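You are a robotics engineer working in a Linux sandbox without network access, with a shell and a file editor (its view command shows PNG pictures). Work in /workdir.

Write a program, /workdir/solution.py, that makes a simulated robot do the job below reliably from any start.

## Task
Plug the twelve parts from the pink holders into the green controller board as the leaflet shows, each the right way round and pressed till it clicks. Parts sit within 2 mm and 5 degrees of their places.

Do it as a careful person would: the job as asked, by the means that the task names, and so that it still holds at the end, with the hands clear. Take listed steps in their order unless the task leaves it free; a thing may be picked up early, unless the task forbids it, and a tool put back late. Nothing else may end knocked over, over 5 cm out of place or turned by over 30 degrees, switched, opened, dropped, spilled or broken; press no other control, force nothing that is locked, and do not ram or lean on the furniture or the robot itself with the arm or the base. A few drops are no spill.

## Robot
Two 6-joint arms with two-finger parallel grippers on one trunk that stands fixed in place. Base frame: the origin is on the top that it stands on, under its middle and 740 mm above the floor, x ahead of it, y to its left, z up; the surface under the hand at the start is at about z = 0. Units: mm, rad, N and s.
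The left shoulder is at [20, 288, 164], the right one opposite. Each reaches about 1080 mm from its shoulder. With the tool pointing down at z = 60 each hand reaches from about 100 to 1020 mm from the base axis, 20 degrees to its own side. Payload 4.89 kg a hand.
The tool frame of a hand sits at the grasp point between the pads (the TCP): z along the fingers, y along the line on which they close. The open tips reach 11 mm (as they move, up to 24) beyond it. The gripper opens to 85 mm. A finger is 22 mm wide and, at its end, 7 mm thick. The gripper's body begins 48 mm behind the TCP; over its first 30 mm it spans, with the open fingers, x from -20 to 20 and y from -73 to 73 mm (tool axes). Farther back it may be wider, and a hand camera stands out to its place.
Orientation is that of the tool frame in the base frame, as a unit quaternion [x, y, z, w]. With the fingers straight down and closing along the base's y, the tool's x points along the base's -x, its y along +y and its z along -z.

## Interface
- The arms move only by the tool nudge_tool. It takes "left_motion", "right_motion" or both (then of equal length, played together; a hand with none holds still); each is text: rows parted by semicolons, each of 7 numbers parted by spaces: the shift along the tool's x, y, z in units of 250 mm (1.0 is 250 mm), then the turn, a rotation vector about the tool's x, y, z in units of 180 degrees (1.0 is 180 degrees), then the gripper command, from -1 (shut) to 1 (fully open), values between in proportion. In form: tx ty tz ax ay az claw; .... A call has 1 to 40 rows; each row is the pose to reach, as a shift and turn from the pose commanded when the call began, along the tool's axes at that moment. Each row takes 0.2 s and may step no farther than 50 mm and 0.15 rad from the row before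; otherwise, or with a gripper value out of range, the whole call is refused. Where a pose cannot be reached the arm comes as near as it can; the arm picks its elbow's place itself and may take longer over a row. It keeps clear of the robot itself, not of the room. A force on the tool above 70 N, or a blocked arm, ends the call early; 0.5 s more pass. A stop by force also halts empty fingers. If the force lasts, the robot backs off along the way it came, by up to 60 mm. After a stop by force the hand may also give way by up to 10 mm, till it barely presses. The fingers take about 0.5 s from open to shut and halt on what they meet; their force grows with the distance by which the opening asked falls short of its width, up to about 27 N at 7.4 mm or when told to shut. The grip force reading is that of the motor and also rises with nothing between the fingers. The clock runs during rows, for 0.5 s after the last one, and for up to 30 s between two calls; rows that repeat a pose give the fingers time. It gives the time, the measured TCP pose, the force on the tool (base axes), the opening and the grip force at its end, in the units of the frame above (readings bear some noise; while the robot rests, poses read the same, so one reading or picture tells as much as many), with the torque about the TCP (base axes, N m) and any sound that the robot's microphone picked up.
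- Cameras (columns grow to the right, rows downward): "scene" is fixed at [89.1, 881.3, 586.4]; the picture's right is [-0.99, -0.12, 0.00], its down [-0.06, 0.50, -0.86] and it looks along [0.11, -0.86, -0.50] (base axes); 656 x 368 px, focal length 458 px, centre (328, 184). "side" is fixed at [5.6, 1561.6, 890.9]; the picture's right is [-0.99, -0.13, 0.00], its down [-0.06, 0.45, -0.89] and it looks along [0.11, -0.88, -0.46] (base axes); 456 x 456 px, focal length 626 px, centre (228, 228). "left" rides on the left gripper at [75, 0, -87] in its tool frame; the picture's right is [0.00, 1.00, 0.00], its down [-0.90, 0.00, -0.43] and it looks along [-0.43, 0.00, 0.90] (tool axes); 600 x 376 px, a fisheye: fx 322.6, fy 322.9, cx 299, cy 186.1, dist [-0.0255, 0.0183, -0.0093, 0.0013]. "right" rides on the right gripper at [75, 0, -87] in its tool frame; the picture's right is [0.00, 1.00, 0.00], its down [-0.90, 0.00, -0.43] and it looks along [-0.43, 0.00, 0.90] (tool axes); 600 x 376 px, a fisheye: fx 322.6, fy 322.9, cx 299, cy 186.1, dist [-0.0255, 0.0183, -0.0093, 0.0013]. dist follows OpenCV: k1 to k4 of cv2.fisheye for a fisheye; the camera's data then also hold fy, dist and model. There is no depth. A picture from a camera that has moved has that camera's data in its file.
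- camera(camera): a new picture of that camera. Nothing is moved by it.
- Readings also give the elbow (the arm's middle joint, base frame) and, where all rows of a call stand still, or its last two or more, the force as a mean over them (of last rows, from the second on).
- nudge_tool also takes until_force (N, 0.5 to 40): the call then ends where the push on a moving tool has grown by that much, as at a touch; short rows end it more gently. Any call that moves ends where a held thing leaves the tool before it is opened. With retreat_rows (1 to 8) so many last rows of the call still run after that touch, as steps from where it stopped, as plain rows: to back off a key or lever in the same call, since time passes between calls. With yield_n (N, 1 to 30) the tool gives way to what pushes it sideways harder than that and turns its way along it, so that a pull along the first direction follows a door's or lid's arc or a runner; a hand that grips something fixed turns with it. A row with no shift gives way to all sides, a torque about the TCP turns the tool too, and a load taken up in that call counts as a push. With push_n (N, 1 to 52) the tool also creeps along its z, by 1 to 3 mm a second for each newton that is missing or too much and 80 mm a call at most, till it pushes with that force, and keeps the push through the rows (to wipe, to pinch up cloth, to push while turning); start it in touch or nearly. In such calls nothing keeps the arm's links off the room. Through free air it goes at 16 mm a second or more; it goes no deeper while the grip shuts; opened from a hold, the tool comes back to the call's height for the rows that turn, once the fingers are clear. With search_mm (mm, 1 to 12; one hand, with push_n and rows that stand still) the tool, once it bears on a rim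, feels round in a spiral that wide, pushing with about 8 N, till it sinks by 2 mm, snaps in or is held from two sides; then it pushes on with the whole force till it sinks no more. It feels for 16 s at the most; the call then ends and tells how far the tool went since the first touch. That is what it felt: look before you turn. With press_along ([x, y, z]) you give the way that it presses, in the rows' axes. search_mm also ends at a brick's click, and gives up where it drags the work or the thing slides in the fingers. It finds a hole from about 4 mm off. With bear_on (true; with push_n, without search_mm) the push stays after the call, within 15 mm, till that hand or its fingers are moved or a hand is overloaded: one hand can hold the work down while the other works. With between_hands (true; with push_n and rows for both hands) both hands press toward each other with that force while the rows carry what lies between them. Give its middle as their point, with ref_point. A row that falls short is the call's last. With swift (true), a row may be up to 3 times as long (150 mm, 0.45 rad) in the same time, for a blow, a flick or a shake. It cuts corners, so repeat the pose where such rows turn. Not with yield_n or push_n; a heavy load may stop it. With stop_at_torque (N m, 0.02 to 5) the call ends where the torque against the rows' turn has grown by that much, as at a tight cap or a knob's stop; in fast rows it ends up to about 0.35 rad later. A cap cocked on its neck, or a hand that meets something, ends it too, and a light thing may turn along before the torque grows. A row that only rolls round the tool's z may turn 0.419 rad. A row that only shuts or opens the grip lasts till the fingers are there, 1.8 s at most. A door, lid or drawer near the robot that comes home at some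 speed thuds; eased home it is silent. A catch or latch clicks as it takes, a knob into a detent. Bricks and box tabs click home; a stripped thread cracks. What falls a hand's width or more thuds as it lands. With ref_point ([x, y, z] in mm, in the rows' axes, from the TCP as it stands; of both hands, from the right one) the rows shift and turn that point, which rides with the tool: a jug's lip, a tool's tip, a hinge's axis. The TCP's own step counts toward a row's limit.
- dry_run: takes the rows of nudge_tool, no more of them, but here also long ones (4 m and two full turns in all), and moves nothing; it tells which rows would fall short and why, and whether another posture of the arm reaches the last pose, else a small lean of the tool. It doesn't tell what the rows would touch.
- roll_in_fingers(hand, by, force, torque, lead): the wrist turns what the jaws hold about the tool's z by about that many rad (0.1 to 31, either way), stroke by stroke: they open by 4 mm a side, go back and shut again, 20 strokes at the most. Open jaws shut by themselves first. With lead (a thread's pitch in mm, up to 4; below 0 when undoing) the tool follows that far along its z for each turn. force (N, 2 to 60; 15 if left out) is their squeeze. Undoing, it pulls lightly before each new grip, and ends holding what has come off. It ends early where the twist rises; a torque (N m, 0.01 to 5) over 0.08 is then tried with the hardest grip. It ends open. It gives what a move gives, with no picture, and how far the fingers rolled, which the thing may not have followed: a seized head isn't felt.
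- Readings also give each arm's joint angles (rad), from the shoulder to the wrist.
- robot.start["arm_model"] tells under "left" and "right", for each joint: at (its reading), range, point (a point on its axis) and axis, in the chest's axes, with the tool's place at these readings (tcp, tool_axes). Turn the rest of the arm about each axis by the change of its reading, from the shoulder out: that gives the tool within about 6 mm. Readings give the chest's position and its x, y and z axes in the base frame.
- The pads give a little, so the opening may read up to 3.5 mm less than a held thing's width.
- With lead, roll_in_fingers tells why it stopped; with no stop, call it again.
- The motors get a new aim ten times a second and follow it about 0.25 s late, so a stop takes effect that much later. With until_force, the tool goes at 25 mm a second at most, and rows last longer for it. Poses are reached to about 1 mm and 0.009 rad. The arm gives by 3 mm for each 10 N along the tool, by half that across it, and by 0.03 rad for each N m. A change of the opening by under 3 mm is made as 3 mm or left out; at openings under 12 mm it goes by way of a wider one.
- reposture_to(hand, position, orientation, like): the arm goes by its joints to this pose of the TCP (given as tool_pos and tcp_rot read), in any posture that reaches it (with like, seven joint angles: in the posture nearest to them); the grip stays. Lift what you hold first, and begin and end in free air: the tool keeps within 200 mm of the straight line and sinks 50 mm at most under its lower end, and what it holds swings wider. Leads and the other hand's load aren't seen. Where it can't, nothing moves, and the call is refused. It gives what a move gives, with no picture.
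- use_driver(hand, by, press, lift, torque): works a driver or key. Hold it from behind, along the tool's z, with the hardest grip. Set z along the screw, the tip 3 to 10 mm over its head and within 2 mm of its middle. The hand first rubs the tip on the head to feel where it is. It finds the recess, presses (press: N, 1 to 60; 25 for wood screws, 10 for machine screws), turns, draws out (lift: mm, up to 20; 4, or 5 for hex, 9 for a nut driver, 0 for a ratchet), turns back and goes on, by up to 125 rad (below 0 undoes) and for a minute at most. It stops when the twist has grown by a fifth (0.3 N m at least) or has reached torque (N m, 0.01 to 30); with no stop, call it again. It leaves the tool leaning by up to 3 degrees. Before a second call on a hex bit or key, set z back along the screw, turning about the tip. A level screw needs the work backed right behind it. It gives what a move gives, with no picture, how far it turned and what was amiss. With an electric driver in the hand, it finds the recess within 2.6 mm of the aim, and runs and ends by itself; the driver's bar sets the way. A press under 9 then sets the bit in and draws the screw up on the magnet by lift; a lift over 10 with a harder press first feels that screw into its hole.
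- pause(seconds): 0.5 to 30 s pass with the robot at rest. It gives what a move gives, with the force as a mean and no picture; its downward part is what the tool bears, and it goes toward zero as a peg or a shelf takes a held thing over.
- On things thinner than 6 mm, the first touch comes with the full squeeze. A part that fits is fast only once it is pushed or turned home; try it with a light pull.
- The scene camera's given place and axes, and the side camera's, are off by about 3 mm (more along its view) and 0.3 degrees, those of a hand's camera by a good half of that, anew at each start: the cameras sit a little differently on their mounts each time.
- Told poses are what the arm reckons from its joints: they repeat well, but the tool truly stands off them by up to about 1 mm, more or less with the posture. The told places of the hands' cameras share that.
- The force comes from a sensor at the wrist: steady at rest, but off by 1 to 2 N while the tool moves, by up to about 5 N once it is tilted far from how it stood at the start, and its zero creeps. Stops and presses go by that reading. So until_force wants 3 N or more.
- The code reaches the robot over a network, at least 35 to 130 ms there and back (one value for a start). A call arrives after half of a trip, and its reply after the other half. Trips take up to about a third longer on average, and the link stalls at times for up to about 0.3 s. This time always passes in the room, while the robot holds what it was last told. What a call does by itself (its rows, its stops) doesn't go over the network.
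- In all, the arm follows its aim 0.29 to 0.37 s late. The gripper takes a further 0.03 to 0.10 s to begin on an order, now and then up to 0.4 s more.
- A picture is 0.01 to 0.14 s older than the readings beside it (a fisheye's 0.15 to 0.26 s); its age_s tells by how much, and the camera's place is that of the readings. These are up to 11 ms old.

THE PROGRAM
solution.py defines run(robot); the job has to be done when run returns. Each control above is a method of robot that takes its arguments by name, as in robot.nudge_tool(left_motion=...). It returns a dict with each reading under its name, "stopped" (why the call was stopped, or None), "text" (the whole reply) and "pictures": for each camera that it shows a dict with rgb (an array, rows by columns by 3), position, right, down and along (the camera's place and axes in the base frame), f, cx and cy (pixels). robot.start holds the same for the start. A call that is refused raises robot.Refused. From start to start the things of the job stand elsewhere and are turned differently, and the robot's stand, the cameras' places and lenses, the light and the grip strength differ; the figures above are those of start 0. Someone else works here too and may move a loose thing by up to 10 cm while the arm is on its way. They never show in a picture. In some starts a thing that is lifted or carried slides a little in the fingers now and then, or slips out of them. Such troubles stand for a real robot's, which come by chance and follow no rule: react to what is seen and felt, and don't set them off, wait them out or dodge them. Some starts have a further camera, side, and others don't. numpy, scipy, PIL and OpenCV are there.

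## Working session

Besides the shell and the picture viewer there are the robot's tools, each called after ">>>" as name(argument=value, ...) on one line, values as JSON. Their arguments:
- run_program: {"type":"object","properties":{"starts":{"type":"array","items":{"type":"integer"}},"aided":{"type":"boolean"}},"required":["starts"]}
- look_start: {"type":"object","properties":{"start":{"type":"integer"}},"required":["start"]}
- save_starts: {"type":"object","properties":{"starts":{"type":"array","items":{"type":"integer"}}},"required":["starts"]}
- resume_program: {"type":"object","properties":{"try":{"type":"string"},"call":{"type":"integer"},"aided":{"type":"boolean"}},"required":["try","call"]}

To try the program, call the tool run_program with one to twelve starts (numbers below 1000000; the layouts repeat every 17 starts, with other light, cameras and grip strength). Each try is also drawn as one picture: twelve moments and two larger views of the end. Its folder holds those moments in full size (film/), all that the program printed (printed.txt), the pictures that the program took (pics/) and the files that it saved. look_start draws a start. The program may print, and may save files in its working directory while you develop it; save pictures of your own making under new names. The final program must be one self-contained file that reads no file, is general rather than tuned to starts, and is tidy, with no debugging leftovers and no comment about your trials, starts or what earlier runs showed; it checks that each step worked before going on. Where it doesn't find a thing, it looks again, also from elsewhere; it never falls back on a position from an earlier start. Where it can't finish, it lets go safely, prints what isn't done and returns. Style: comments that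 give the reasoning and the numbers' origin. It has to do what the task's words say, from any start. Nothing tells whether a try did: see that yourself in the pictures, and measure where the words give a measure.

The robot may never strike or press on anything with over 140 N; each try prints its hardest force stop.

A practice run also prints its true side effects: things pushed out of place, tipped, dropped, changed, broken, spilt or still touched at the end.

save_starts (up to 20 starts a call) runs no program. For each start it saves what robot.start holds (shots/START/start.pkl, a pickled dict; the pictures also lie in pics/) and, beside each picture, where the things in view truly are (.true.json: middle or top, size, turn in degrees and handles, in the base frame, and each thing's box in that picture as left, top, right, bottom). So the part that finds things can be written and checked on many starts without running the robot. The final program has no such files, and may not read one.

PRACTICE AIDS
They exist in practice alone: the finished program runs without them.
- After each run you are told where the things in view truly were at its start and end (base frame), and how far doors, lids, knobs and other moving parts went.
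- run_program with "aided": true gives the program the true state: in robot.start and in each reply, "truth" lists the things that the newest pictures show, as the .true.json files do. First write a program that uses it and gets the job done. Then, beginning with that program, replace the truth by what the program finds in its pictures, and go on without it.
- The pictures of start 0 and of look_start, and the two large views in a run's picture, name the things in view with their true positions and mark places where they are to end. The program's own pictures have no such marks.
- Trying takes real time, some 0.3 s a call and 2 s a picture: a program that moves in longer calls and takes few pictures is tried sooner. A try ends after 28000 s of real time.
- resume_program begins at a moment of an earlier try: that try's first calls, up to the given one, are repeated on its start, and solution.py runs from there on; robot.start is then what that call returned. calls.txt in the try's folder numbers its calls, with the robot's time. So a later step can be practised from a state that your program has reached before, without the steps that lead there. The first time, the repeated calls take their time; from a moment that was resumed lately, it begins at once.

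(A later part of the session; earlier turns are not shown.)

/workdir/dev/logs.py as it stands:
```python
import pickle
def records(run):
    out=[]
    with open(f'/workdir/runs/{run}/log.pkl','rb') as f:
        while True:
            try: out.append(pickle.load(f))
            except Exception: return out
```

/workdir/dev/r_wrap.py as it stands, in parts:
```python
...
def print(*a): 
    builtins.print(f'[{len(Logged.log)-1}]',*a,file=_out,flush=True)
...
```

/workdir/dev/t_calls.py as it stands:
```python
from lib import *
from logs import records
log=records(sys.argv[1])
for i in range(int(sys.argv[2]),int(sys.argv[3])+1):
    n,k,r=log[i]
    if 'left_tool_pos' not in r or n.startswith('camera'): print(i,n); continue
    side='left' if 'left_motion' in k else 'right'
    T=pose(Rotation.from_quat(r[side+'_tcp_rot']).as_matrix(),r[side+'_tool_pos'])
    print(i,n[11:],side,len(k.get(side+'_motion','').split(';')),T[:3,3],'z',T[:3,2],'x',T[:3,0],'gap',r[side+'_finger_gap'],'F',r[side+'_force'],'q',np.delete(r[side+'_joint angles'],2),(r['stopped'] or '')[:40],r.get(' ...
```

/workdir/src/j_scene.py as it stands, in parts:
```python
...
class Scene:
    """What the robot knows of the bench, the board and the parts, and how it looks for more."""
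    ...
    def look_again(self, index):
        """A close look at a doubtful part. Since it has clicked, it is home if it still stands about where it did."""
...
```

```bash
cd /workdir && cat src/j_scene.py && cat dev/r_flag.py && cat dev/lib.py | head -120
```

```text
# ---------------------------------------------------------------- what is where

SURE = 0.225      # from close by a part's certainty is 0.25 or more, and that of anything else 0.2 or less


def patch(centre, half):
    """Points over a piece of the bench."""
    return np.array([(centre[0] + a * half[0], centre[1] + b * half[1], 10)
                     for a in np.linspace(-1, 1, 5) for b in np.linspace(-1, 1, 5)])


class Scene:
    """What the robot knows of the bench, the board and the parts, and how it looks for more."""

    def __init__(self, cell):
        self.cell, self.bench = cell, Bench()
        self.board = None
        self.loose, self.plugged = [], {}                  # the plugged ones by socket
        self.mistaken = {kind: [] for kind in SHAPES}      # places where a close look found no such part
        self.last_seen = {}                                # by kind: where a part went missing
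        self.busy = []                                     # places that seemed bare, but weren't

    @property
    def parts(self):
        return self.loose + list(self.plugged.values())

    def missing(self, kind):
        return COUNTS[kind] - [part.kind for part in self.parts].count(kind)

    def see(self, points, distances, tilt=0.0, avoid=(), arms=None, side=np.zeros(3)):
        """A list with a view of the points from a hand; it is empty if no hand gets there."""
        if self.cell.reason_to_stop:
            return []
        options = [(cost, tool, arm) for arm in arms or self.cell.arms
                   for cost, tool in viewpoints(arm, points, distances, tilt, avoid, side)]
        for _, tool, arm in sorted(options, key=lambda option: option[0])[:4]:
            try:
                self.cell.make_way(arm, joints_for(arm.side, tool)[None])
                if arm.opening < 85:
                    arm.set_opening(85)
                arm.go(tool)
            except Trouble as trouble:  #DEV:            except Trouble:
                print('   see:', trouble)  #DEV
                continue
            return [arm.look()]
        return []

    def first_look(self):
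        """The start's pictures give the walls, so that the hands can go up for a view of the whole."""
        cell, pictures = self.cell, self.cell.robot.start['pictures']
        for arm in cell.arms:
            arm.frame = arm.view(pictures[arm.name])
            self.bench.add(arm.frame)
        fixed = View(pictures['scene'])
        cell.mask_robot(fixed)
        balance(fixed)
        self.bench.add(fixed)
        self.bench.update()
        room = self.bench.room()
        cell.room.back_wall, cell.room.right_wall = room.back_wall, room.right_wall
        for arm in cell.arms:
            arm.slide(shifted(arm.tool, UP * max(350 - arm.tool[2, 3], 0)), 40)
        # The board is likely to be in the middle of the bench's right part; if not, all along it is tried.
        for y in (room.right_wall + 600, 0, -400, 400):
            self.map_bench(patch((370, y), (130, 300)), [430, 480, 530])
            if self.bench.board is not None:
                return
        raise Trouble('no board in sight')

    def map_bench(self, points, distances, tilt=0.0):
        views = self.see(points, distances, tilt)
        for view in views:
            self.bench.add(view)
            if self.board is None:
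                # The leaflet's pictures of the board are green too, but smaller and further back.
                boards = [where for where in self.bench.rectangles(self.bench.green, BOARD_HALF) if where[0, 3] < 600]
                self.bench.board = boards[0] if boards else self.bench.board
            self.bench.update()
            self.cell.room = self.bench.room()
            if self.bench.board is not None:
                self.map_heights()
        return views

    def survey(self, rows, columns, distances, tilt=0.0):
        """Views of the bench round the board, row by row to and fro."""
        half = (rows[0] - rows[1]) / 2, abs(columns[0] - columns[1]) / 2 + 15
        return [view for i, y in enumerate(columns) for x in rows[::(-1) ** i]
                for view in self.map_bench(patch(self.bench.board[:2, 3] + (x, y), half), distances, tilt)]

    def overview(self):
        return self.survey((90, -140), (340, 113, -113, -340), [320, 370, 430])

    def measure_board(self, views):
        """The board's pose, and with it how the hands' cameras sit, from views with the hands turned about."""
        guess, close = self.bench.board, []
        for arm in self.cell.arms:
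            own = []
            for tilt in rad([0, 30, 30]):
                own += self.see(patch(guess[:2, 3], (60, 90)), [190, 230, 280, 350], tilt, own, [arm])
            close += own
        for view in sorted(close + views, key=lambda view: length(view.eye - guess[:3, 3]))[:4]:
            board, share = fit_board(close + views, rough_board(view, guess), (5, 5, 0.3, 0.03),
                                     [arm.mount for arm in self.cell.arms], reaches=(5, 4, 3, 2, 2, 1.5, 1.5))
            print(f'board {share:.2f}', board[:3, 3], len(close), *[arm.mount for arm in self.cell.arms])  #DEV
            if share > 0.3:      # about 0.55 if right, and under 0.2 if the wrong way round
                self.board = self.bench.board = board
                self.map_heights()
                return close
        raise Trouble("the board's sockets weren't recognised")

    def seats(self, index):
        """The poses in which a part sits right in this socket."""
        kind, x, y = SOCKETS[index]
        shape = SHAPES[kind]
        return self.board @ pose(turn('z', np.arange(shape.turns) * np.pi), (x, y, RIM_TOP - shape.bottom))

    def board_as_seen(self, view, index):
        """The board's pose by the empty sockets round this one. It shares the arm's errors at this view."""
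        near = (length(RIM_POINTS[:, :2] - SOCKETS[index][1:]) < 85) & ~np.isin(RIM_OWNERS, list(self.plugged))
        for part in self.plugged.values():
            view.cover(place(part.pose, part.shape.hull), 2)
        board, share = fit_board([view], self.board, (1, 1, 0.1, 0.002), use=near, reaches=(4, 3, 2, 1.5))
        print(f'   board {share:.2f}', offset(self.board, board).round(2))  #DEV
        return board if share > 0.2 else self.board

    def map_heights(self, without=None):
        """Tells the room how high things stand, leaving out one part."""
        bench = self.bench
        heights, possible = np.zeros((2,) + FINE.shape, np.float32)
        prisms = []
        for holder in bench.holders:      # the walls of its nests stand 6 mm high, anywhere but at its edge
            prisms.append((heights, place(holder, at_height(rectangle(*2 * HOLDER_HALF), HOLDER_TOP))))
            prisms.append((possible, place(holder, at_height(rectangle(*2 * HOLDER_HALF - 20), HOLDER_TOP + 6))))
        if self.board is None:
            prisms.append((heights, place(bench.board, at_height(rectangle(*2 * PLATE_HALF), SHAFT_TOP))))
        else:
            outlines = [(rectangle(*2 * PLATE_HALF), PLATE_TOP), (rectangle(*2 * BOARD_HALF), BOARD_TOP + 1)]
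            for kind, x, y in SOCKETS:
                outlines += ([(rectangle(17, 17, x, y), RIM_TOP), (circle(6, x, y), SHAFT_TOP)] if kind == 'knob' else
                             [(grown(PLUGS[kind], PLAY + RIM_WIDTH) + (x, y), RIM_TOP)])
            prisms += [(heights, place(self.board, at_height(*outline))) for outline in outlines]
        for part in self.parts:
            if part is not without:
                prisms += [(heights, place(part.pose, corners)) for corners in part.shape.corners]
                if not part.examined:
                    prisms.append((possible, place(part.pose, part.shape.hull * 1.15)))
        for image, corners in sorted(prisms, key=lambda prism: prism[1][:, 2].max()):
            FINE.fill(image, corners, corners[:, 2].max())
        heights[~FINE.copied(MAP, bench.flat)] = 60
        self.cell.room.set_heights(heights, possible)

    def ground(self, without=None):
        """The two maps that resting() wants; the part in question is left out of them."""
        self.map_heights(without)
        things = self.cell.room.near
        self.map_heights()
        return BOARD_TOP * self.bench.footprint(self.board, BOARD_HALF - 3, FINE).astype(np.float32), things

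    def free_spots(self, near):
        """A few places on bare bench with room all round, handy for the arms and near a point."""
        points = MAP.points()
        bare = (MAP.copied(FINE, self.cell.room.wary) < 1) & (self.bench.wood > 0.6 * self.bench.seen)
        for point in self.busy:
            bare &= length((points - point)[..., :2]) > 30
        free = ndimage.distance_transform_edt(bare) * MAP.cell
        shoulder = np.min([length(points[..., :2] - SHOULDER[:2] * (1, side)) for side in (1, -1)], 0)
        # A part that slips or topples rolls a little, and shouldn't end against the leaflet or a wall.
        edge = (170 - self.bench.margins).clip(0)
        costs = np.where(free > 32, length(points - near) / 150 + (90 - free).clip(0) / 15 + edge / 50
                         + (340 - shoulder).clip(0) / 40 + (150 - points[..., 0]).clip(0) / 40, np.inf)
        spots = []
        while len(spots) < 8 and np.isfinite(costs.min()):
            spots.append(points.reshape(-1, 3)[costs.argmin()].copy())
            costs[length(points - spots[-1]) < 100] = np.inf
        return spots

    def planner(self, part, index):
        seats = self.seats(index)
        self.map_heights(without=part)
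        return Planner(self.cell, part, seats, self.free_spots(seats[0, :3, 3]))

    def find(self, views, kinds, on_board):
        """Looks in the views for the parts of these kinds that aren't accounted for, and returns the new ones."""
        allowed = opened(self.bench.flat, 2) & (on_board | ~self.bench.footprint(self.board, BOARD_HALF))
        taken = {kind: [part.middle for part in self.parts] + self.mistaken[kind] for kind in kinds}
        found = find_parts(views, {kind: self.missing(kind) for kind in kinds}, SPOTS.copied(MAP, allowed),
                           self.ground(), taken)
        print('   found', *[f'{part.kind} {part.middle.round()} {part.certainty:.2f}' for part in found], 'in', len(views))  #DEV
        self.loose += found
        self.map_heights()
        return found

    def lose(self, part):
        self.loose.remove(part)
        self.last_seen[part.kind] = part.middle
        self.map_heights()

    def recognise(self, part, views, ground):
        """The part's best fit, as Search gives it.

        A grey part may turn out to be another of the greys; the one that had that name then takes this one's.
        """
        plugged, fits = [other.kind for other in self.plugged.values()], []
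        for kind in [kind for kind in GREYS if kind not in plugged] if part.kind in GREYS else [part.kind]:
            search = Search(SHAPES[kind], views, part.middle, resting(SHAPES[kind], ground, part.refuted))
            fits.append((kind, *search.best_fit(part.middle)))
            where = fits[-1][2]  #DEV
            print(f'   examine {kind} n{len(views)} {place(where, part.shape.middle[None])[0].round(1)} yaw {np.degrees(np.arctan2(where[1, 0], where[0, 0])):.0f} z {where[2, 2]:.2f} c {fits[-1][1]:.2f} lead {fits[-1][3]:.2f}') if kind == part.kind or fits[-1][1] > 0.3 else 0  #DEV
        # It takes a clear sight of another kind to change the name, and a clearer one than its bearer has given.
        bearers = {other.kind: other.certainty for other in self.loose if other.kind != part.kind}
        fits = [fit for fit in fits if fit[1] > bearers.get(fit[0], -np.inf)]
        kind, *fit = max(fits, key=lambda fit: fit[1] if fit[0] == part.kind else min(fit[1] - 0.03, 5 * fit[1] - 1.25))
        if kind != part.kind:
            print('   RENAMED', part.kind, kind)  #DEV
            for other in self.loose:
                if other.kind == kind:
                    other.kind, other.examined, other.certainty = part.kind, False, 0
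            part.kind = kind
        return fit

    def examine(self, part, least=SURE):
        """Measures the part's pose from close by; if it isn't there, it counts as missing."""
        ground, views, side, certainty = self.ground(without=part), [], np.zeros(3), 0
        for tilt in rad([0, 40, 45, 45]):
            around, distances = part.middle + box((-20, -20, -10), (20, 20, 12)), [130, 145, 165, 190, 230]
            # One camera's errors are much the same in all its views, so the same hand goes on looking.
            new = self.see(around, distances, tilt, views, [view.arm for view in views[:1]], side)
            views += new or self.see(around, distances + [300, 380], tilt, views)
            if len(views) < 2:
                continue
            certainty, where, lead = self.recognise(part, views, ground)
            if certainty < 0.6 * least:
                break
            part.pose = where
            if certainty > 0.25 and lead > 0.08 and (where[2, 2] > 0.7 or len(views) > 2) and part.refuted is None:
                break
            # A part on its side shows which way round it is at its two ends.
            side = (-1) ** len(views) * where[:3, 2] * (1, 1, 0)
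        part.examined, part.certainty, part.refuted = certainty > least, certainty, None
        if not part.examined:
            self.mistaken[part.kind].append(part.middle)
            self.lose(part)
        self.map_heights()

    def searches(self, kind):
        """Views of ever more of the bench, each time with the certainty that a close look must then give."""
        if kind in self.last_seen:
            views = []
            for tilt in rad([0, 25, 25]):      # a loose thing is moved by 100 mm at most
                views += self.see(patch(self.last_seen[kind], (115, 115)), [240, 280, 330], tilt, views)
            yield views, SURE
        self.bench.fade()
        yield self.overview(), SURE
        self.mistaken[kind].clear()
        yield self.survey((190, 20, -150, -300), range(550, -551, -220), [220, 260, 320, 400], rad(20)), 0.7 * SURE

    def confirm(self, kinds, least=SURE):
        """Examines the loose parts of these kinds that need it; a change of names may add to them."""
        for _ in range(6):
            part = next((part for part in self.loose if part.kind in kinds and not part.examined), None)
            if part:
                self.examine(part, least)

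    def seek(self, kind):
        """Looks for the missing parts of a kind till close looks confirm them."""
        if kind in GREYS and kind not in self.last_seen:      # it may have been taken for one of the others
            self.confirm(GREYS)
        for views, least in self.searches(kind) if self.missing(kind) else ():
            for _ in range(3):
                found = self.find(views, [kind], True)
                self.confirm([kind], least)
                if not self.missing(kind):
                    return
                if not found:
                    break

    def part_for(self, index):
        """The loose part for a socket, as seen from close by."""
        kind, seat = SOCKETS[index][0], self.seats(index)[0, :3, 3]

        def nearest():
            return sorted((part for part in self.loose if part.kind == kind),
                          key=lambda part: (part.cornered, length(part.middle - seat)))

        for _ in range(3):
            if nearest() and not nearest()[0].examined:
                self.examine(nearest()[0])
        if self.missing(kind):
            self.seek(kind)
        for part in nearest():
            if part.examined:
                return part
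        raise Stuck(f'no {kind} to be seen')

    def inspect(self):
        """Looks the board over. A part that doesn't show in its seat even from close by counts as loose again."""
        views = []
        for tilt in rad([0, 25, 25]):
            views += self.see(patch(self.board[:2, 3], (60, 90)), [190, 230, 280, 350], tilt, views)
        for index, part in list(self.plugged.items()):
            showing = best_views(views, part.middle, 3)
            if showing:
                search = Search(part.shape, showing, part.middle)
                where = search.improve(part.pose[None], search.FINE, 1, np.diag([1.0, 1, 1, 0, 0, 1]))
                print(f'   inspect {part.kind} n{len(showing)} {search.score(where)[0]:.2f}', offset(part.pose, where[0]) * (1, 1, 1, 57, 57, 57))  #DEV
                # Seated parts score above 0.4, and empty sockets below 0.3.
                if search.score(where)[0] < 0.35 or length(offset(part.pose, where[0])[:3]) > 3:
                    self.look_again(index)

    def look_again(self, index):
        """A close look at a doubtful part. Since it has clicked, it is home if it still stands about where it did."""
        part = self.plugged.pop(index)
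        seat, middle, part.pressed = part.pose, part.middle, False
        self.loose.append(part)
        self.examine(part)
        shift = part.middle - middle      # one that has come unlatched stands 5 mm higher or more
        if part.examined and length(shift[:2]) < 6 and shift[2] < 4 and part.pose[2, 2] > 0.9:
            self.loose.remove(part)
            self.plugged[index], part.pose = part, seat


_old_inspect=Scene.inspect
def _inspect(self):
    first=not hasattr(self,'flagged'); self.flagged=True
    _old_inspect(self)
    if first:
        k=int(abs(self.cell.robot.start['left_tool_pos'][0])*10)%2
        for index in range(k,12,2):
            if index in self.plugged:
                part=self.plugged.pop(index); part.examined=part.pressed=False; self.loose.append(part); print('FLAGGED',index,part.kind)
Scene.inspect=_inspect
import glob, pickle, sys, time, os, re
for _f in sorted(glob.glob('/workdir/src/[a-y]_*.py')):
    exec(compile(open(_f).read(), _f, 'exec'))
np.set_printoptions(precision=2, suppress=True, linewidth=200)
sys.path.insert(0, '/workdir/dev')
def show(name, ims, cols=None, scale=1):
    ims=[cv2.resize(np.clip(i,0,255).astype(np.uint8),None,fx=scale,fy=scale,interpolation=cv2.INTER_CUBIC if scale>1 else cv2.INTER_AREA) if scale!=1 else np.clip(i,0,255).astype(np.uint8) for i in ims]
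    ims=[np.dstack([i]*3) if i.ndim==2 else i for i in ims]
    cols=cols or len(ims)
    h=max(i.shape[0] for i in ims); w=max(i.shape[1] for i in ims)
    ims=[cv2.copyMakeBorder(i,0,h-i.shape[0],0,w-i.shape[1],0) for i in ims]
    while len(ims)%cols: ims.append(ims[0]*0)
    cv2.imwrite('/workdir/v/'+name+'.png',np.vstack([np.hstack(ims[i:i+cols]) for i in range(0,len(ims),cols)])[:,:,::-1])
class Replay:
    """stands in for the robot: gives the readings of a log"""
    class Refused(Exception): pass
    def __init__(s,log): s.start=log[0][2]
def load_views(run, mounts=None):
    """(tag, arm, view, truth) for each picture of a logged run"""
    log=pickle.load(open(f'/workdir/runs/{run}/log.pkl','rb')); rob=Replay(log); cell=Cell(rob); out=[]
    for tag,k,r in log:
        if 'left_tool_pos' in r: cell.readings=r
        for name,pic in r.get('pictures',{}).items():
            if name in SIDES:
                arm=next(a for a in cell.arms if a.name==name)
                rob.camera=lambda camera,r=r: r
                v=arm.look(); v.tool=arm.tool; v.gap=arm.gap
            else:
                v=View(pic); cell.mask_robot(v)
            v.tag=tag; v.name=name; v.truth=r.get('truth'); out.append(v)
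    return cell,out
def ortho(v,G):
    px=v.project(G); return sample(v.rgb,px), v.shows(px)&((G-v.eye)@v.pose[:3,2]>0)
from truth import NAMES
def crop(v,c,size=50,px=200,up=None):
    """virtual pinhole view at point c"""
    z=unit(c-v.eye); x=unit(np.cross(z,up if up is not None else -v.pose[:3,1])); y=np.cross(z,x)
    g=(np.arange(px)-px/2+.5)*size/px
    G=c+g[None,:,None]*x+g[:,None,None]*y; p=v.project(G).astype(np.float32)
    return cv2.remap(v.rgb,p[...,0],p[...,1],cv2.INTER_CUBIC), (lambda P: (lambda Q: np.stack([Q@x,Q@y],-1)*px/size+px/2-.5)(v.eye+(P-v.eye)*(length(c-v.eye)/((P-v.eye)@z))[...,None]-c))
def part_sets(V):
    out={}
    for v in V:
        m=re.search(r'part (\w+) (-?\d+) (-?\d+)',v.tag)
        if m:
            c=np.array([float(m[2]),float(m[3])]); T=[t for t in v.truth if t['name'] in NAMES and length(t['centre'][:2]-c)<6]
            e=out.setdefault(m[0],[m[1],None,[]]); e[2].append(v)
            if T: e[1]=T[0]
    return [e for e in out.values() if e[1]]
RUNS=['015_start%d'%s for s in (18,19,24,26,31,33)]
def prepared(run, verbose=False):
    cell,V=load_views(run); b=Bench(); casts={}
    for v in V:
        if v.name=='side': continue
        casts[v.name]=balance(v,casts.get(v.name))
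        if 'part' not in v.tag and 'board' not in v.tag: b.add(v)
    g=[T for T in b.rectangles(b.green,BOARD_HALF) if T[0,3]<600][0]
    B=[v for v in V if 'board' in v.tag]; T=rough_board(min(B,key=lambda v:length(v.eye-g[:3,3])),g)
    B+=[v for v in V if 'survey' in v.tag]
    T,share=fit_board(B,T,(5,5,.3,.03),[a.mount for a in cell.arms],reaches=(5,4,3,2,2,1.5,1.5))
    if verbose:
        print(run,T[:3,3],np.degrees(np.arctan2(T[1,0],T[0,0])).round(2),round(share,2),*[a.mount*(1,1,1,57.3,57.3,57.3) for a in cell.arms])
        print('   ',*[ (lambda r:f'{v.name[0]} {offset(T,r[0])[[0,1]]} {r[1]:.2f}')(fit_board([v],T,(3,3,.01,.01))) for v in B[:6]])
    b.board=T; b.update(); return cell,V,b
def fatten(v):
    if not hasattr(v,'smooth'):
        v.rgb=v.rgb.astype(np.float32); v.smooth=cv2.GaussianBlur(v.rgb,(0,0),0.7); v.colours=(log_colours(v.smooth)+v.cast).astype(np.float32)
    return v
def dataset(run):
    return pickle.load(open(f'/tmp/{run}.pkl','rb'))
def overlay(v,shape,T,c,size=52,px=200):
    im,pr=crop(v,c,size,px); im=im.clip(0,255).astype(np.uint8).copy()
    s=((v.eye-place(T,shape.middle[None])[0])@T[:3,:3]@SIGHTS.T).argmax()
    for p in pr(place(T,shape.edge_points[shape.edge_weights[s]>0])): cv2.circle(im,tuple(np.rint(p*4).astype(int)),2,(0,255,255),-1,cv2.LINE_AA,2)
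    m=(shape.print_weights[s]>0)&(np.abs(shape.pattern)>.62)
    for p in pr(place(T,shape.print_points[m])).astype(int):
        if 0<=p.min() and p.max()<px: im[p[1],p[0]]=(255,0,255)
    return im
def describe(T): return np.degrees(np.arctan2(T[1,0],T[0,0])), np.degrees(np.arccos(T[2,2].clip(-1,1)))
from logs import records
class Session:
    """a logged run: views by call number, with the mounts and the board fitted as in the run"""
    def __init__(s,run):
        s.run=run; s.log=records(run); s.rob=Replay(s.log); s.cell=Cell(s.rob)
        for arm in s.cell.arms: arm.frame=arm.view(s.log[0][2]['pictures'][arm.name])
        f=f'/tmp/sess_{run}.pkl'
        if not os.path.exists(f):
            b=Bench(); S=[s.view(i) for i in s.calls('map_bench/see/look')][:9]; B=[s.view(i) for i in s.calls('measure_board/see/look')]
            for v in S: b.add(v)
            g=[T for T in b.rectangles(b.green,BOARD_HALF) if T[0,3]<600][0]
            T,share=fit_board(B+S,rough_board(min(B,key=lambda v:length(v.eye-g[:3,3])),g),(5,5,.3,.03),[a.mount for a in s.cell.arms],reaches=(5,4,3,2,2,1.5,1.5))
            pickle.dump((T,[a.mount for a in s.cell.arms]),open(f,'wb'))
        s.board,m=pickle.load(open(f,'rb'))
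        for a,x in zip(s.cell.arms,m): a.mount[:]=x
    def calls(s,tag): return [i for i,(n,k,r) in enumerate(s.log) if tag in n]
    def at(s,i):
        s.cell.readings=next(r for n,k,r in s.log[i::-1] if 'left_tool_pos' in r)
    def view(s,i):
        s.at(i); (name,pic),=s.log[i][2]['pictures'].items(); arm=next(a for a in s.cell.arms if a.name==name)
        v=arm.view(pic); v.tool=arm.tool; v.truth=s.log[i][2].get('truth'); v.rgb=pic['rgb'].astype(np.float32); return v
def rebuilt(S,upto=10**6):
    """the Scene of a logged run, with its map and board"""
    b=Bench(); calls=[i for i in S.calls('map_bench/see/look') if i<upto]
    for i in calls[:9]: b.add(S.view(i))
    S.at(0); f=View(S.log[0][2]['pictures']['scene']); S.cell.mask_robot(f); balance(f); b.add(f)
    for arm in S.cell.arms: b.add(arm.frame)
    b.board=S.board; b.update(); sc=Scene(S.cell); sc.bench=b; sc.board=S.board; S.cell.room=b.room(); sc.map_heights(); return sc
```

```bash
cd /workdir && cat src/k_handling.py src/z_run.py
```

```text
# ---------------------------------------------------------------- handling the parts

PUSH = 30.0      # N; the stiffest plugs take 24


def in_tool_axes(tool, sizes):
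    """The freedom, for Search.improve, of shifts and turns of these sizes along the tool's axes."""
    return np.kron(np.eye(2), tool[:3, :3]) * sizes


def come_over(arm, tool, hover):
    arm.cell.make_way(arm, joints_for(arm.side, np.array([tool, hover])))
    arm.go(hover)


def push_down(arm, tools, force, **options):
    arm.play(tools, push_n=force, press_along=list(-arm.tool[2, :3]), **options)


class Hand:
    """One arm's work on one part, from the pick to letting go."""

    def __init__(self, scene, part, index, move):
        self.scene, self.cell, self.part, self.index = scene, scene.cell, part, index
        self.move, self.arm = move, move.arm
        self.source = part.pose
        self.held = None      # the part's pose in the tool frame
        self.low = False      # whether the fingers are down among the things
        self.misfit = False
        print(f'   move {move.arm.name} cost {move.cost:.1f} plugs {move.plugs}{" SKEW" * move.is_skew} width {move.width} play {move.play} lean %.0f tilt %.0f goal tilt %.0f' % tuple(np.degrees(np.arccos(-T[2, 2].clip(-1, 1))) for T in (move.grip, part.pose @ move.grip, move.goal @ move.grip)), move.goal[:3, 3].round())  #DEV

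    def work(self):
        """Makes the move; True if the part has clicked home. Whatever happens, the hand ends empty and clear."""
        try:
            self.pick()
            if self.move.plugs:
                return self.plug()
            self.set_down(self.move.goal)
            return False
        except Trouble as trouble:  #DEV:        except Trouble:
            print('   recover from:', trouble)  #DEV
            self.recover()
            raise

    def last_look(self):
        """The part may have been moved meanwhile, and from here the arm's own errors are those of the grip."""
        part = self.part
        search = Search(part.shape, [self.arm.look()], part.middle)
        where = search.improve(search.improve(part.pose[None], search.CLOSE, 1, LEVEL * 0.7), search.FINE, 1, LEVEL)[0]
        miss = offset(part.pose, where)
        print(f'   hover {search.sharpness(where):.2f} {miss * (1, 1, 1, 57, 57, 57)}')  #DEV
        if search.sharpness(where) > 0.2 and length(miss[:3]) < 6 and length(miss[3:]) < 0.2:
            # One view tells a round part's spin less well than the views before did.
            part.pose = nudged(part.pose, miss * (1, 1, 1, 1, 1, 0.4 if part.shape.is_round else 1))
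        elif len(part.failed) < 3:      # after that, close looks have confirmed it often enough
            raise Trouble(f'the {part.kind} has moved')

    def pick(self):
        arm, part, move = self.arm, self.part, self.move
        tool = part.pose @ move.grip
        part.failed.append(tool)
        self.scene.map_heights()
        arm.set_opening(max(move.width + 2 * move.play, 45))      # wide enough to see between the fingers
        come_over(arm, tool, hover_over(tool))
        part.examined = False
        self.last_look()
        self.source, tool = part.pose, part.pose @ move.grip
        arm.opening, self.low = move.width + 2 * move.play, True
        arm.reach(hover_over(tool, 30))
        arm.slide(tool, until_force=7)
        print('   down', offset(tool, arm.tool).round(2), self.cell.readings['stopped'])  #DEV
        if length(offset(tool, arm.tool)[:3]) > 2:
            raise Trouble(f'the fingers met something beside the {part.kind}')
        arm.set_opening(0)
        print(f'   gap {arm.gap:.1f} of {move.width} force', arm.reading('force'), arm.reading('grasp_force'))  #DEV
        self.check_grip()
        # The pads have centred and squared it.
        self.held = inverse(arm.tool) @ part.pose
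        self.held[1, 3], self.held[:3, :3] = inverse(move.grip)[1, 3], move.grip[:3, :3].T
        arm.load = place(self.held, part.shape.hull)
        self.scene.map_heights(without=part)
        self.lift()
        self.check_grip()
        part.failed.clear()

    def check_grip(self, too_wide=2.0):
        # The pads give, so the opening may read up to 3.5 mm less than the width. In a skew grip the part turns.
        if not (6 if self.move.is_skew else self.move.width - 3.5) < self.arm.gap < self.move.width + too_wide:
            raise Trouble(f'the fingers stand {self.arm.gap:.0f} mm apart, which is not the {self.part.kind}')

    def lift(self):
        self.arm.reach(shifted(self.arm.tool, HOVER * UP), 10)
        self.low = False

    def measure_hold(self, view):
        """Finds how the part sits in the fingers: it may have slid along the pads or turned between them."""
        shape, tool = self.part.shape, self.arm.tool
        expected = tool @ self.held
        middle = place(expected, shape.middle[None])[0]

        def prior(poses):
            miss = offset(expected, poses)
            return -0.025 * np.log1p(np.c_[length(miss[:, :3]) / 2, length(miss[:, 3:]) / 0.08] ** 2).sum(1)

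        # One view doesn't tell distance, so the depth in the fingers is left as it was gripped.
        search, freedom = Search(shape, [view], middle, prior), in_tool_axes(tool, (1, 0.6, 0, 0, 1, 0))
        steps = [(x, 0, 0, 0, angle, 0) for x in range(-6, 9) for angle in rad(range(-24, 25, 6))]
        poses = stepped(expected, shape.middle, steps @ in_tool_axes(tool, 1).T)
        poses = search.improve(np.r_[expected[None], search.distinct(poses, search.CLOSE, 6)], search.CLOSE, 3, freedom)
        where = search.improve(poses, search.FINE, 1, freedom)[0]
        # A part that has slid down looks as if it were off to one side; what exceeds the grip's 1 mm is taken as such.
        shift, sight = place(where, shape.middle[None])[0] - middle, unit(middle - view.eye)
        falling = sight * sight[2] - UP
        slid = max(shift @ unit(falling) - 1, 0) / max(length(falling), 0.3)
        if slid > 0.5:
            where = search.improve(shifted(where, sight * slid / max(-sight[2], 0.5))[None], search.FINE, 1, freedom)[0]
        print(f'   held {search.sharpness(where):.2f} slid {slid:.1f}', (place(where, shape.middle[None])[0] - middle) @ tool[:3, :3], np.degrees(Rotation.from_matrix(where[:3, :3] @ expected[:3, :3].T).as_rotvec() @ tool[:3, :3]).round(1))  #DEV
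        if search.sharpness(where) > 0.15:
            self.held = inverse(tool) @ where
            self.arm.load = place(self.held, shape.hull)

    def carry(self, goal):
        """Brings the part to 20 mm over the goal, and returns a view from there."""
        arm, tool = self.arm, goal @ inverse(self.held)
        come_over(arm, tool, shifted(tool, HOVER * UP))
        self.low = True
        arm.slide(shifted(tool, 20 * UP), until_force=7)
        self.check_grip(np.inf)
        if arm.tool[2, 3] > tool[2, 3] + 23:
            self.scene.busy.append(goal[:3, 3])
            raise Trouble(f'something is in the way of the {self.part.kind}')
        view = arm.look()
        self.measure_hold(view)
        view.cover(place(arm.tool @ self.held, self.part.shape.hull), 3)
        return view

    def let_go(self, play):
        arm = self.arm
        if self.held is not None:
            self.part.pose = arm.tool @ self.held
            self.part.refuted = self.part.pose if self.misfit else None
        self.held, arm.load = None, np.zeros((0, 3))
        arm.set_opening(min(max(arm.gap, self.move.width) + 2 * play, 85))
        if self.low:
            arm.reach(hover_over(arm.tool), 10)
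            self.low = False

    def set_down(self, goal, wherever=False):
        self.carry(goal)
        arm, tool = self.arm, goal @ inverse(self.held)
        if not arm.slide(shifted(tool, 5 * UP), until_force=5)['stopped']:
            arm.slide(shifted(tool, -8 * UP), 1.5, until_force=4)
        print('   set down', (arm.tool[:3, 3] - tool[:3, 3]).round(1), arm.reading('force'))  #DEV
        self.check_grip(np.inf)
        if arm.tool[2, 3] > tool[2, 3] + 8 and not wherever:      # the thinnest part is 9 mm thick
            self.scene.busy.append(goal[:3, 3])
            raise Trouble(f'something lies where the {self.part.kind} was to go')
        self.let_go(5)

    def plug(self):
        arm, scene, part = self.arm, self.scene, self.part
        board = scene.board_as_seen(self.carry(self.move.goal), self.index)
        seat = board @ inverse(scene.board) @ self.move.goal
        tool = seat @ inverse(self.held)
        entry = SHAFT_TOP - RIM_TOP if part.kind == 'knob' else part.shape.bottom
        arm.reach(shifted(tool, (entry + 2.5) * UP))
        self.check_grip()
        print('   aim', (arm.tool[:3, 3] - tool[:3, 3]).round(2))  #DEV
        clicks = self.cell.clicks

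        def stands_proud():      # a plug that doesn't fit stops 5 mm short or more
            print('   push', (arm.tool[:3, 3] - tool[:3, 3]).round(2), arm.reading('force'), self.cell.readings.get('heard'), [v for k, v in self.cell.readings.items() if 'first touch' in k], (self.cell.readings['stopped'] or '')[30:90])  #DEV
            return self.cell.clicks == clicks and arm.tool[2, 3] > tool[2, 3] + 2.5

        push_down(arm, [arm.tool] * 5, PUSH, search_mm=3)
        if part.shape.is_round and stands_proud():
            # The pads don't square a round part, so its key may be a few degrees off: it is twisted to and fro.
            angles = rad([0, 4, -4, 8, -8, 12, -12])
            for start, end in zip(angles, angles[1:]):
                twists = np.outer(np.r_[np.linspace(0, end - start, 8), [end - start] * 3], (0, 0, 0, 0, 0, 1))
                push_down(arm, stepped(arm.tool, place(self.held, part.shape.middle[None])[0], twists), PUSH / 2)
                if not stands_proud():
                    break
            if self.cell.clicks == clicks:
                push_down(arm, [arm.tool] * 8, PUSH)
        if stands_proud():
            self.misfit = True
            raise Trouble(f"the {part.kind} doesn't go in")
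        self.let_go(3.5)
        if self.cell.clicks > clicks:
            part.pose = self.move.goal
        return self.cell.clicks > clicks

    def recover(self):
        """Puts down what is still held, at last where it came from, and clears the fingers."""
        arm, part = self.arm, self.part
        for tries_left in range(4, -1, -1):
            if self.held is None or arm.gap < 1.5:
                break
            try:
                if self.low:
                    self.lift()
                if tries_left > 1:
                    self.set_down(self.scene.planner(part, self.index).put_away(self.move).goal)
                else:
                    self.set_down(self.source, wherever=True)
            except Trouble as trouble:  #DEV:            except Trouble:
                print('   recover again:', trouble)  #DEV
                continue
        slipped = self.held is not None
        if slipped and arm.gap > 1.5:      # it can't be taken anywhere, so it goes straight down till it rests
            arm.slide(shifted(arm.tool, -UP * arm.tool[2, 3]), until_force=5)
            self.low = True
        try:
            self.let_go(self.move.play)
        finally:
            if slipped:
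                self.scene.lose(part)


def press_home(scene, part, seat):
    """Presses with shut fingers on a part that stands in its socket; True if it is then home."""
    cell = scene.cell
    part.pose, part.pressed, part.examined = seat, True, False
    scene.map_heights(without=part)
    arm, tool = plan_press(cell, part)
    scene.map_heights()
    arm.set_opening(0)
    come_over(arm, tool, shifted(tool, HOVER * UP))
    clicks = cell.clicks
    try:
        arm.reach(shifted(tool, 12 * UP))
        push_down(arm, [arm.tool] * 14, PUSH + 5)
        print('   press', (arm.tool[:3, 3] - tool[:3, 3]).round(2), arm.reading('force'), cell.readings.get('heard'))  #DEV
        # One that doesn't click now has clicked before, if it is as low as its seat.
        return cell.clicks > clicks or arm.tool[2, 3] < tool[2, 3] + 1.5
    finally:
        arm.reach(shifted(tool, HOVER * UP))


def shove(scene, part):
    """Gives a part that no grip gets at a gentle push, so that it comes to lie otherwise."""
    scene.map_heights()
    part.examined, part.cornered = False, True
    arm, tool, end = plan_shove(scene.cell, part, (scene.free_spots(part.middle) + [scene.board[:3, 3]])[0])
    part.cornered = False
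    print('   shove', arm.name, tool[:3, 3].round(), end[:3, 3].round())  #DEV
    arm.set_opening(0)
    come_over(arm, tool, shifted(tool, HOVER * UP))
    try:
        if not arm.slide(tool, until_force=5)['stopped']:
            arm.slide(end, until_force=7)
            way = (arm.tool - tool)[:3, 3] * (1, 1, 0)
            part.pose = shifted(part.pose, 0.85 * way)      # the fingers start a few mm short of it
            arm.slide(shifted(arm.tool, -3 * unit(way)))
    finally:
        arm.reach(shifted(arm.tool, HOVER * UP))


# ---------------------------------------------------------------- the job

def work_on(scene, index):
    """One pick, press or shove towards filling the socket."""
    part, home = scene.part_for(index), False
    misses = offset(scene.seats(index), part.pose)
    standing_in = (length(misses[:, :2]) < 2.5) & (misses[:, 2] < 7) & (length(misses[:, 3:]) < rad(7))
    if standing_in.any() and not part.pressed:
        home = press_home(scene, part, scene.seats(index)[standing_in.argmax()])
    elif len(part.failed) > 5:      # what looks like the part but can't be gripped may be something else
        scene.mistaken[part.kind].append(part.middle)
        scene.lose(part)
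    else:
        part.pressed = False
        move = scene.planner(part, index).next_move()
        if not move and scene.map_bench(patch(part.middle, (60, 60)), [220, 280, 340]):
            move = scene.planner(part, index).next_move()      # the bench beside it may only have been unseen
        if move:
            home = Hand(scene, part, index, move).work()
        else:
            shove(scene, part)
    if home:
        scene.loose.remove(part)
        scene.plugged[index], part.examined = part, True


def fill_socket(scene, index, reasons):
    print(SOCKETS[index], scene.cell.readings['time_s'])  #DEV
    effort = 0
    for arm in scene.cell.arms:
        arm.blocked.clear()
    # Turning a part over takes up to four picks; the rest is for slips and misses.
    while index not in scene.plugged and effort < 16 and not scene.cell.reason_to_stop:
        effort += 1
        try:
            work_on(scene, index)
        except Trouble as trouble:
            print('TROUBLE', trouble)  #DEV
            reasons[index] = trouble
            effort += 6 * isinstance(trouble, Stuck)
        scene.map_heights()


def run(robot):
    scene, reasons = Scene(Cell(robot)), {}
    try:
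        scene.first_look()
        views = scene.overview()
        views += scene.measure_board(views)
    except Trouble as trouble:
        print(f'Nothing is plugged in: {trouble}.')
        return
    scene.find(views, list(SHAPES), False)
    views.clear()
    for _ in range(3):
        for index in range(len(SOCKETS)):
            if index not in scene.plugged:
                fill_socket(scene, index, reasons)
        scene.inspect()
        if len(scene.plugged) == len(SOCKETS):
            break
    for arm in sorted(scene.cell.arms, key=lambda arm: arm.tool[2, 3]):
        try:
            arm.go_joints(PARKS[0])
        except Trouble:
            continue      # it stays where it last looked from, which is clear of the board too
    for index, (kind, _, _) in enumerate(SOCKETS):
        if index not in scene.plugged:
            reason = scene.cell.reason_to_stop or reasons.get(index, 'it is not seen in its seat')
            print(f'Not done: part {index + 1} of 12, the {kind} ({reason}).')
```

```bash
cd /workdir && cat > dev/r_flag.py <<'EOF'


_old_inspect=Scene.inspect
def _inspect(self):
    first=not hasattr(self,'flagged'); self.flagged=True
    _old_inspect(self)
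    if first:
        k=int(abs(self.cell.robot.start['left_tool_pos'][0])*10)%3
        for index in range(k,12,3):
            if index in self.plugged:
                kind=self.plugged[index].kind
                self.look_again(index); print('FLAGGED',index,kind,'kept' if index in self.plugged else 'UNPLUGGED')
Scene.inspect=_inspect
EOF
grep -nE "RENAMED|examine|TROUBLE|^\(" runs/033_start314/out.txt | head -60; python dev/t_calls.py 033_start314 50 72
```

```text
4:[41]    examine radio n2 [ 426.7 -241.1    9.3] yaw 3 z 0.46 c 0.15 lead 0.05
5:[44]    examine radio n3 [ 428.6 -245.8    7.5] yaw 2 z 0.16 c 0.17 lead 0.01
6:[46]    examine radio n4 [ 426.4 -240.7   10.1] yaw -178 z 0.44 c 0.13 lead 0.04
8:[56]    examine radio n2 [ 316.7 -130.9   11.8] yaw 178 z 0.98 c 0.05 lead 0.01
9:[56]    examine knob n2 [ 315.9 -128.2   14.4] yaw -45 z -0.45 c 0.31 lead 0.08
10:[56]    RENAMED radio knob
11:[58]    examine knob n3 [ 315.7 -126.6   14.5] yaw -3 z -0.84 c 0.27 lead 0.01
12:[61]    examine knob n4 [ 315.8 -127.3   15.4] yaw -14 z -0.81 c 0.31 lead 0.03
13:[65]    examine radio n2 [358.2 -12.7  17.7] yaw -98 z 0.81 c 0.11 lead 0.03
14:[65]    examine knob n2 [366.2 -13.1   9.6] yaw -175 z 1.00 c 0.61 lead 0.16
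15:[65]    RENAMED radio knob
16:[69]    examine radio n2 [ 313.6 -129.9   13.1] yaw 160 z 0.93 c 0.06 lead 0.04
17:[69]    examine knob n2 [ 313.8 -129.1   14.7] yaw 142 z -0.65 c 0.34 lead 0.05
18:[69]    RENAMED radio knob
19:[72]    examine knob n3 [ 314.6 -128.4   15.2] yaw 142 z -0.64 c 0.29 lead 0.03
20:[75]    examine knob n4 [ 314.8 -127.8   16.3] yaw -47 z -0.63 c 0.29 lead 0.02
21:[79]    examine radio n2 [359.6 -14.   17.6] yaw 114 z 0.64 c 0.09 lead 0.00
22:[79]    examine knob n2 [365.9 -13.4   9.6] yaw -176 z 1.00 c 0.58 lead 0.15
23:[79]    RENAMED radio knob
24:[84]    examine radio n2 [ 314.3 -124.2   13.9] yaw -2 z 1.00 c 0.19 lead 0.07
25:[86]    examine radio n3 [ 314.6 -131.3   14.3] yaw 178 z 0.83 c 0.12 lead 0.00
26:[86]    RENAMED radio knob
27:[90]    examine knob n4 [ 313.8 -127.3   16.8] yaw 6 z -0.64 c 0.37 lead 0.01
28:[94]    examine radio n2 [358.4 -13.   18.2] yaw -101 z 0.81 c 0.11 lead 0.05
29:[94]    examine knob n2 [366.2 -13.    9.6] yaw -176 z 1.00 c 0.57 lead 0.16
30:[94]    RENAMED radio knob
31:[94] TROUBLE no radio to be seen
32:[99]    examine radio n2 [ 313.1 -132.4    9.5] yaw -180 z 1.00 c 0.11 lead 0.00
33:[99]    examine knob n2 [ 312.4 -128.4   14.2] yaw -111 z -0.67 c 0.31 lead 0.05
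34:[99]    RENAMED radio knob
35:[102]    examine knob n3 [ 314.9 -127.9   17.6] yaw -36 z -0.48 c 0.27 lead 0.03
36:[104]    examine knob n4 [ 314.6 -128.    16.1] yaw 5 z -0.57 c 0.31 lead 0.09
37:[108]    examine radio n2 [358.4 -13.2  17.8] yaw -93 z 0.85 c 0.10 lead 0.02
38:[108]    examine knob n2 [365.9 -13.    9.6] yaw -174 z 1.00 c 0.57 lead 0.17
39:[108]    RENAMED radio knob
40:[113]    examine radio n2 [ 313.  -132.5    9.5] yaw -180 z 1.00 c 0.10 lead 0.01
41:[113]    RENAMED radio knob
42:[115]    examine knob n3 [ 314.  -128.7   13.6] yaw -174 z 0.24 c 0.28 lead 0.02
43:[117]    examine knob n4 [ 315.5 -127.7   16.1] yaw 156 z 0.51 c 0.27 lead 0.01
44:[117] TROUBLE no radio to be seen
45:[121]    examine radio n2 [361.5 -12.   10.7] yaw 71 z 0.78 c 0.09 lead 0.01
46:[121]    examine knob n2 [367.  -13.6   9.6] yaw -177 z 1.00 c 0.55 lead 0.19
47:[121]    RENAMED radio knob
48:[125]    examine radio n2 [ 320.6 -127.2   15. ] yaw 89 z 0.88 c 0.07 lead 0.01
49:[125]    examine knob n2 [ 315.2 -128.5   14.5] yaw 2 z -0.57 c 0.35 lead 0.06
50:[125]    RENAMED radio knob
51:[128]    examine knob n3 [ 314.9 -127.7   15.4] yaw -6 z -0.57 c 0.28 lead 0.07
52:[131]    examine knob n4 [ 315.4 -127.9   15.6] yaw -6 z -0.59 c 0.32 lead 0.03
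53:[135]    examine radio n2 [358.6 -13.1  18.8] yaw -94 z 0.84 c 0.11 lead 0.03
54:[135]    examine knob n2 [366.1 -13.    9.6] yaw -176 z 1.00 c 0.57 lead 0.18
55:[135]    RENAMED radio knob
56:[135] TROUBLE no radio to be seen
58:[142]    examine cpu n2 [168.5 342.4   9. ] yaw -36 z 1.00 c 0.66 lead 0.48
68:[164]    examine display n2 [ 378.4 -346.9   10. ] yaw -60 z 1.00 c 0.62 lead 0.20
78:[185]    examine buzzer n2 [ 144.9 -120.2   11.5] yaw -34 z -0.01 c 0.48 lead 0.28
79:[187]    examine buzzer n3 [ 144.7 -120.2   11.6] yaw -33 z -0.02 c 0.49 lead 0.29
86:[208]    examine buzzer n2 [410.3 272.4  11.1] yaw -1 z 0.01 c 0.48 lead 0.26
87:[211]    examine buzzer n3 [410.3 272.5  11.4] yaw -1 z 0.01 c 0.46 lead 0.25
94:[231]    examine buzzer n2 [414.1 270.1  10.5] yaw -0 z 0.01 c 0.44 lead 0.26
95:[233]    examine buzzer n3 [414.  269.9  11.1] yaw 1 z -0.01 c 0.47 lead 0.26
50 camera:work_on/part_for/seek/searches/see/look
51 searches/see/go/go_joints right 13 [ 428.2 -296.7  183.7] z [ 0.    0.26 -0.97] x [ 0.   -0.97 -0.26] gap 85.1 F [-1.0, 0.5, -0.3] q [-0.21 -0.27  2.24  1.91  1.31 -1.78]  
52 camera:work_on/part_for/seek/searches/see/look
53 examine/see/go/go_joints right 13 [ 247.2 -123.8   58.9] z [-0.  0. -1.] x [ 1. -0. -0.] gap 85.1 F [0.0, -0.4, -0.1] q [ 0.61 -0.1   2.49  2.38  1.57 -2.52]  
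54 camera:seek/confirm/examine/see/look
55 examine/see/go/go_joints right 21 [ 318.5 -111.1   67.5] z [ 0.25  0.43 -0.87] x [-0.43 -0.75 -0.5 ] gap 85.1 F [-0.8, -0.3, 0.3] q [ 0.31 -0.04  2.72  3.08  1.23 -0.67]  
56 camera:seek/confirm/examine/see/look
57 examine/see/go/go_joints right 13 [ 249.4 -147.7   65.7] z [-0.25  0.44 -0.86] x [ 0.43 -0.75 -0.5 ] gap 85.1 F [-0.3, 0.6, 0.3] q [ 0.12 -0.25  2.61  2.14  1.09 -2.02]  
58 camera:seek/confirm/examine/see/look
59 examine/see/go/go_joints right 18 [ 269.1 -168.4   85.5] z [-0.26 -0.11 -0.96] x [-0.95 -0.13  0.28] gap 85.1 F [-0.5, 0.1, 0.1] q [ 0.44 -0.09  2.33  1.94  1.55  0.3 ]  
60 examine/see/go/go_joints right 17 [ 315.8 -140.7   66.7] z [-0.01 -0.5  -0.87] x [ 0.    0.87 -0.5 ] gap 85.1 F [0.5, -0.9, 0.5] q [0.71 0.18 2.15 1.97 1.95 2.36]  
61 camera:seek/confirm/examine/see/look
62 examine/see/go/go_joints right 7 [334.9 -68.4  68.8] z [-0.  0. -1.] x [0.5  0.87 0.  ] gap 85.1 F [-0.3, -0.8, -0.5] q [0.6  0.11 2.24 2.35 1.57 2.69]  
63 camera:seek/confirm/examine/see/look
64 examine/see/go/go_joints right 21 [380.1 -12.8  62. ] z [ 0.5  -0.   -0.86] x [-0.86 -0.   -0.5 ] gap 85.1 F [-0.7, -1.1, 0.4] q [0.82 0.32 2.27 2.96 1.95 0.74]  
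65 camera:seek/confirm/examine/see/look
66 examine/see/go/go_joints right 10 [ 380.3 -128.5   58.2] z [-0.01 -0.01 -1.  ] x [-1.    0.    0.01] gap 85.1 F [-0.4, -0.1, 0.3] q [0.43 0.11 2.28 2.38 1.57 0.42]  
67 camera:seek/confirm/examine/see/look
68 examine/see/go/go_joints right 22 [ 309.4 -140.2   67.4] z [-0.25 -0.43 -0.87] x [ 0.43  0.75 -0.49] gap 85.1 F [0.1, 0.1, 0.8] q [0.62 0.21 2.07 1.81 1.78 2.76]  
69 camera:seek/confirm/examine/see/look
70 examine/see/go/go_joints right 20 [ 265.9 -159.5   94. ] z [-0.36  0.03 -0.93] x [-0.93 -0.13  0.36] gap 85.1 F [0.3, 0.5, -0.1] q [ 0.36 -0.11  2.32  1.87  1.41  0.2 ]  
71 examine/see/go/go_joints right 19 [ 247.2 -148.6   66.9] z [-0.25  0.43 -0.87] x [ 0.43 -0.75 -0.5 ] gap 85.1 F [-1.0, 0.9, 0.5] q [ 0.13 -0.26  2.61  2.14  1.09 -2.01]  
72 camera:seek/confirm/examine/see/look
```

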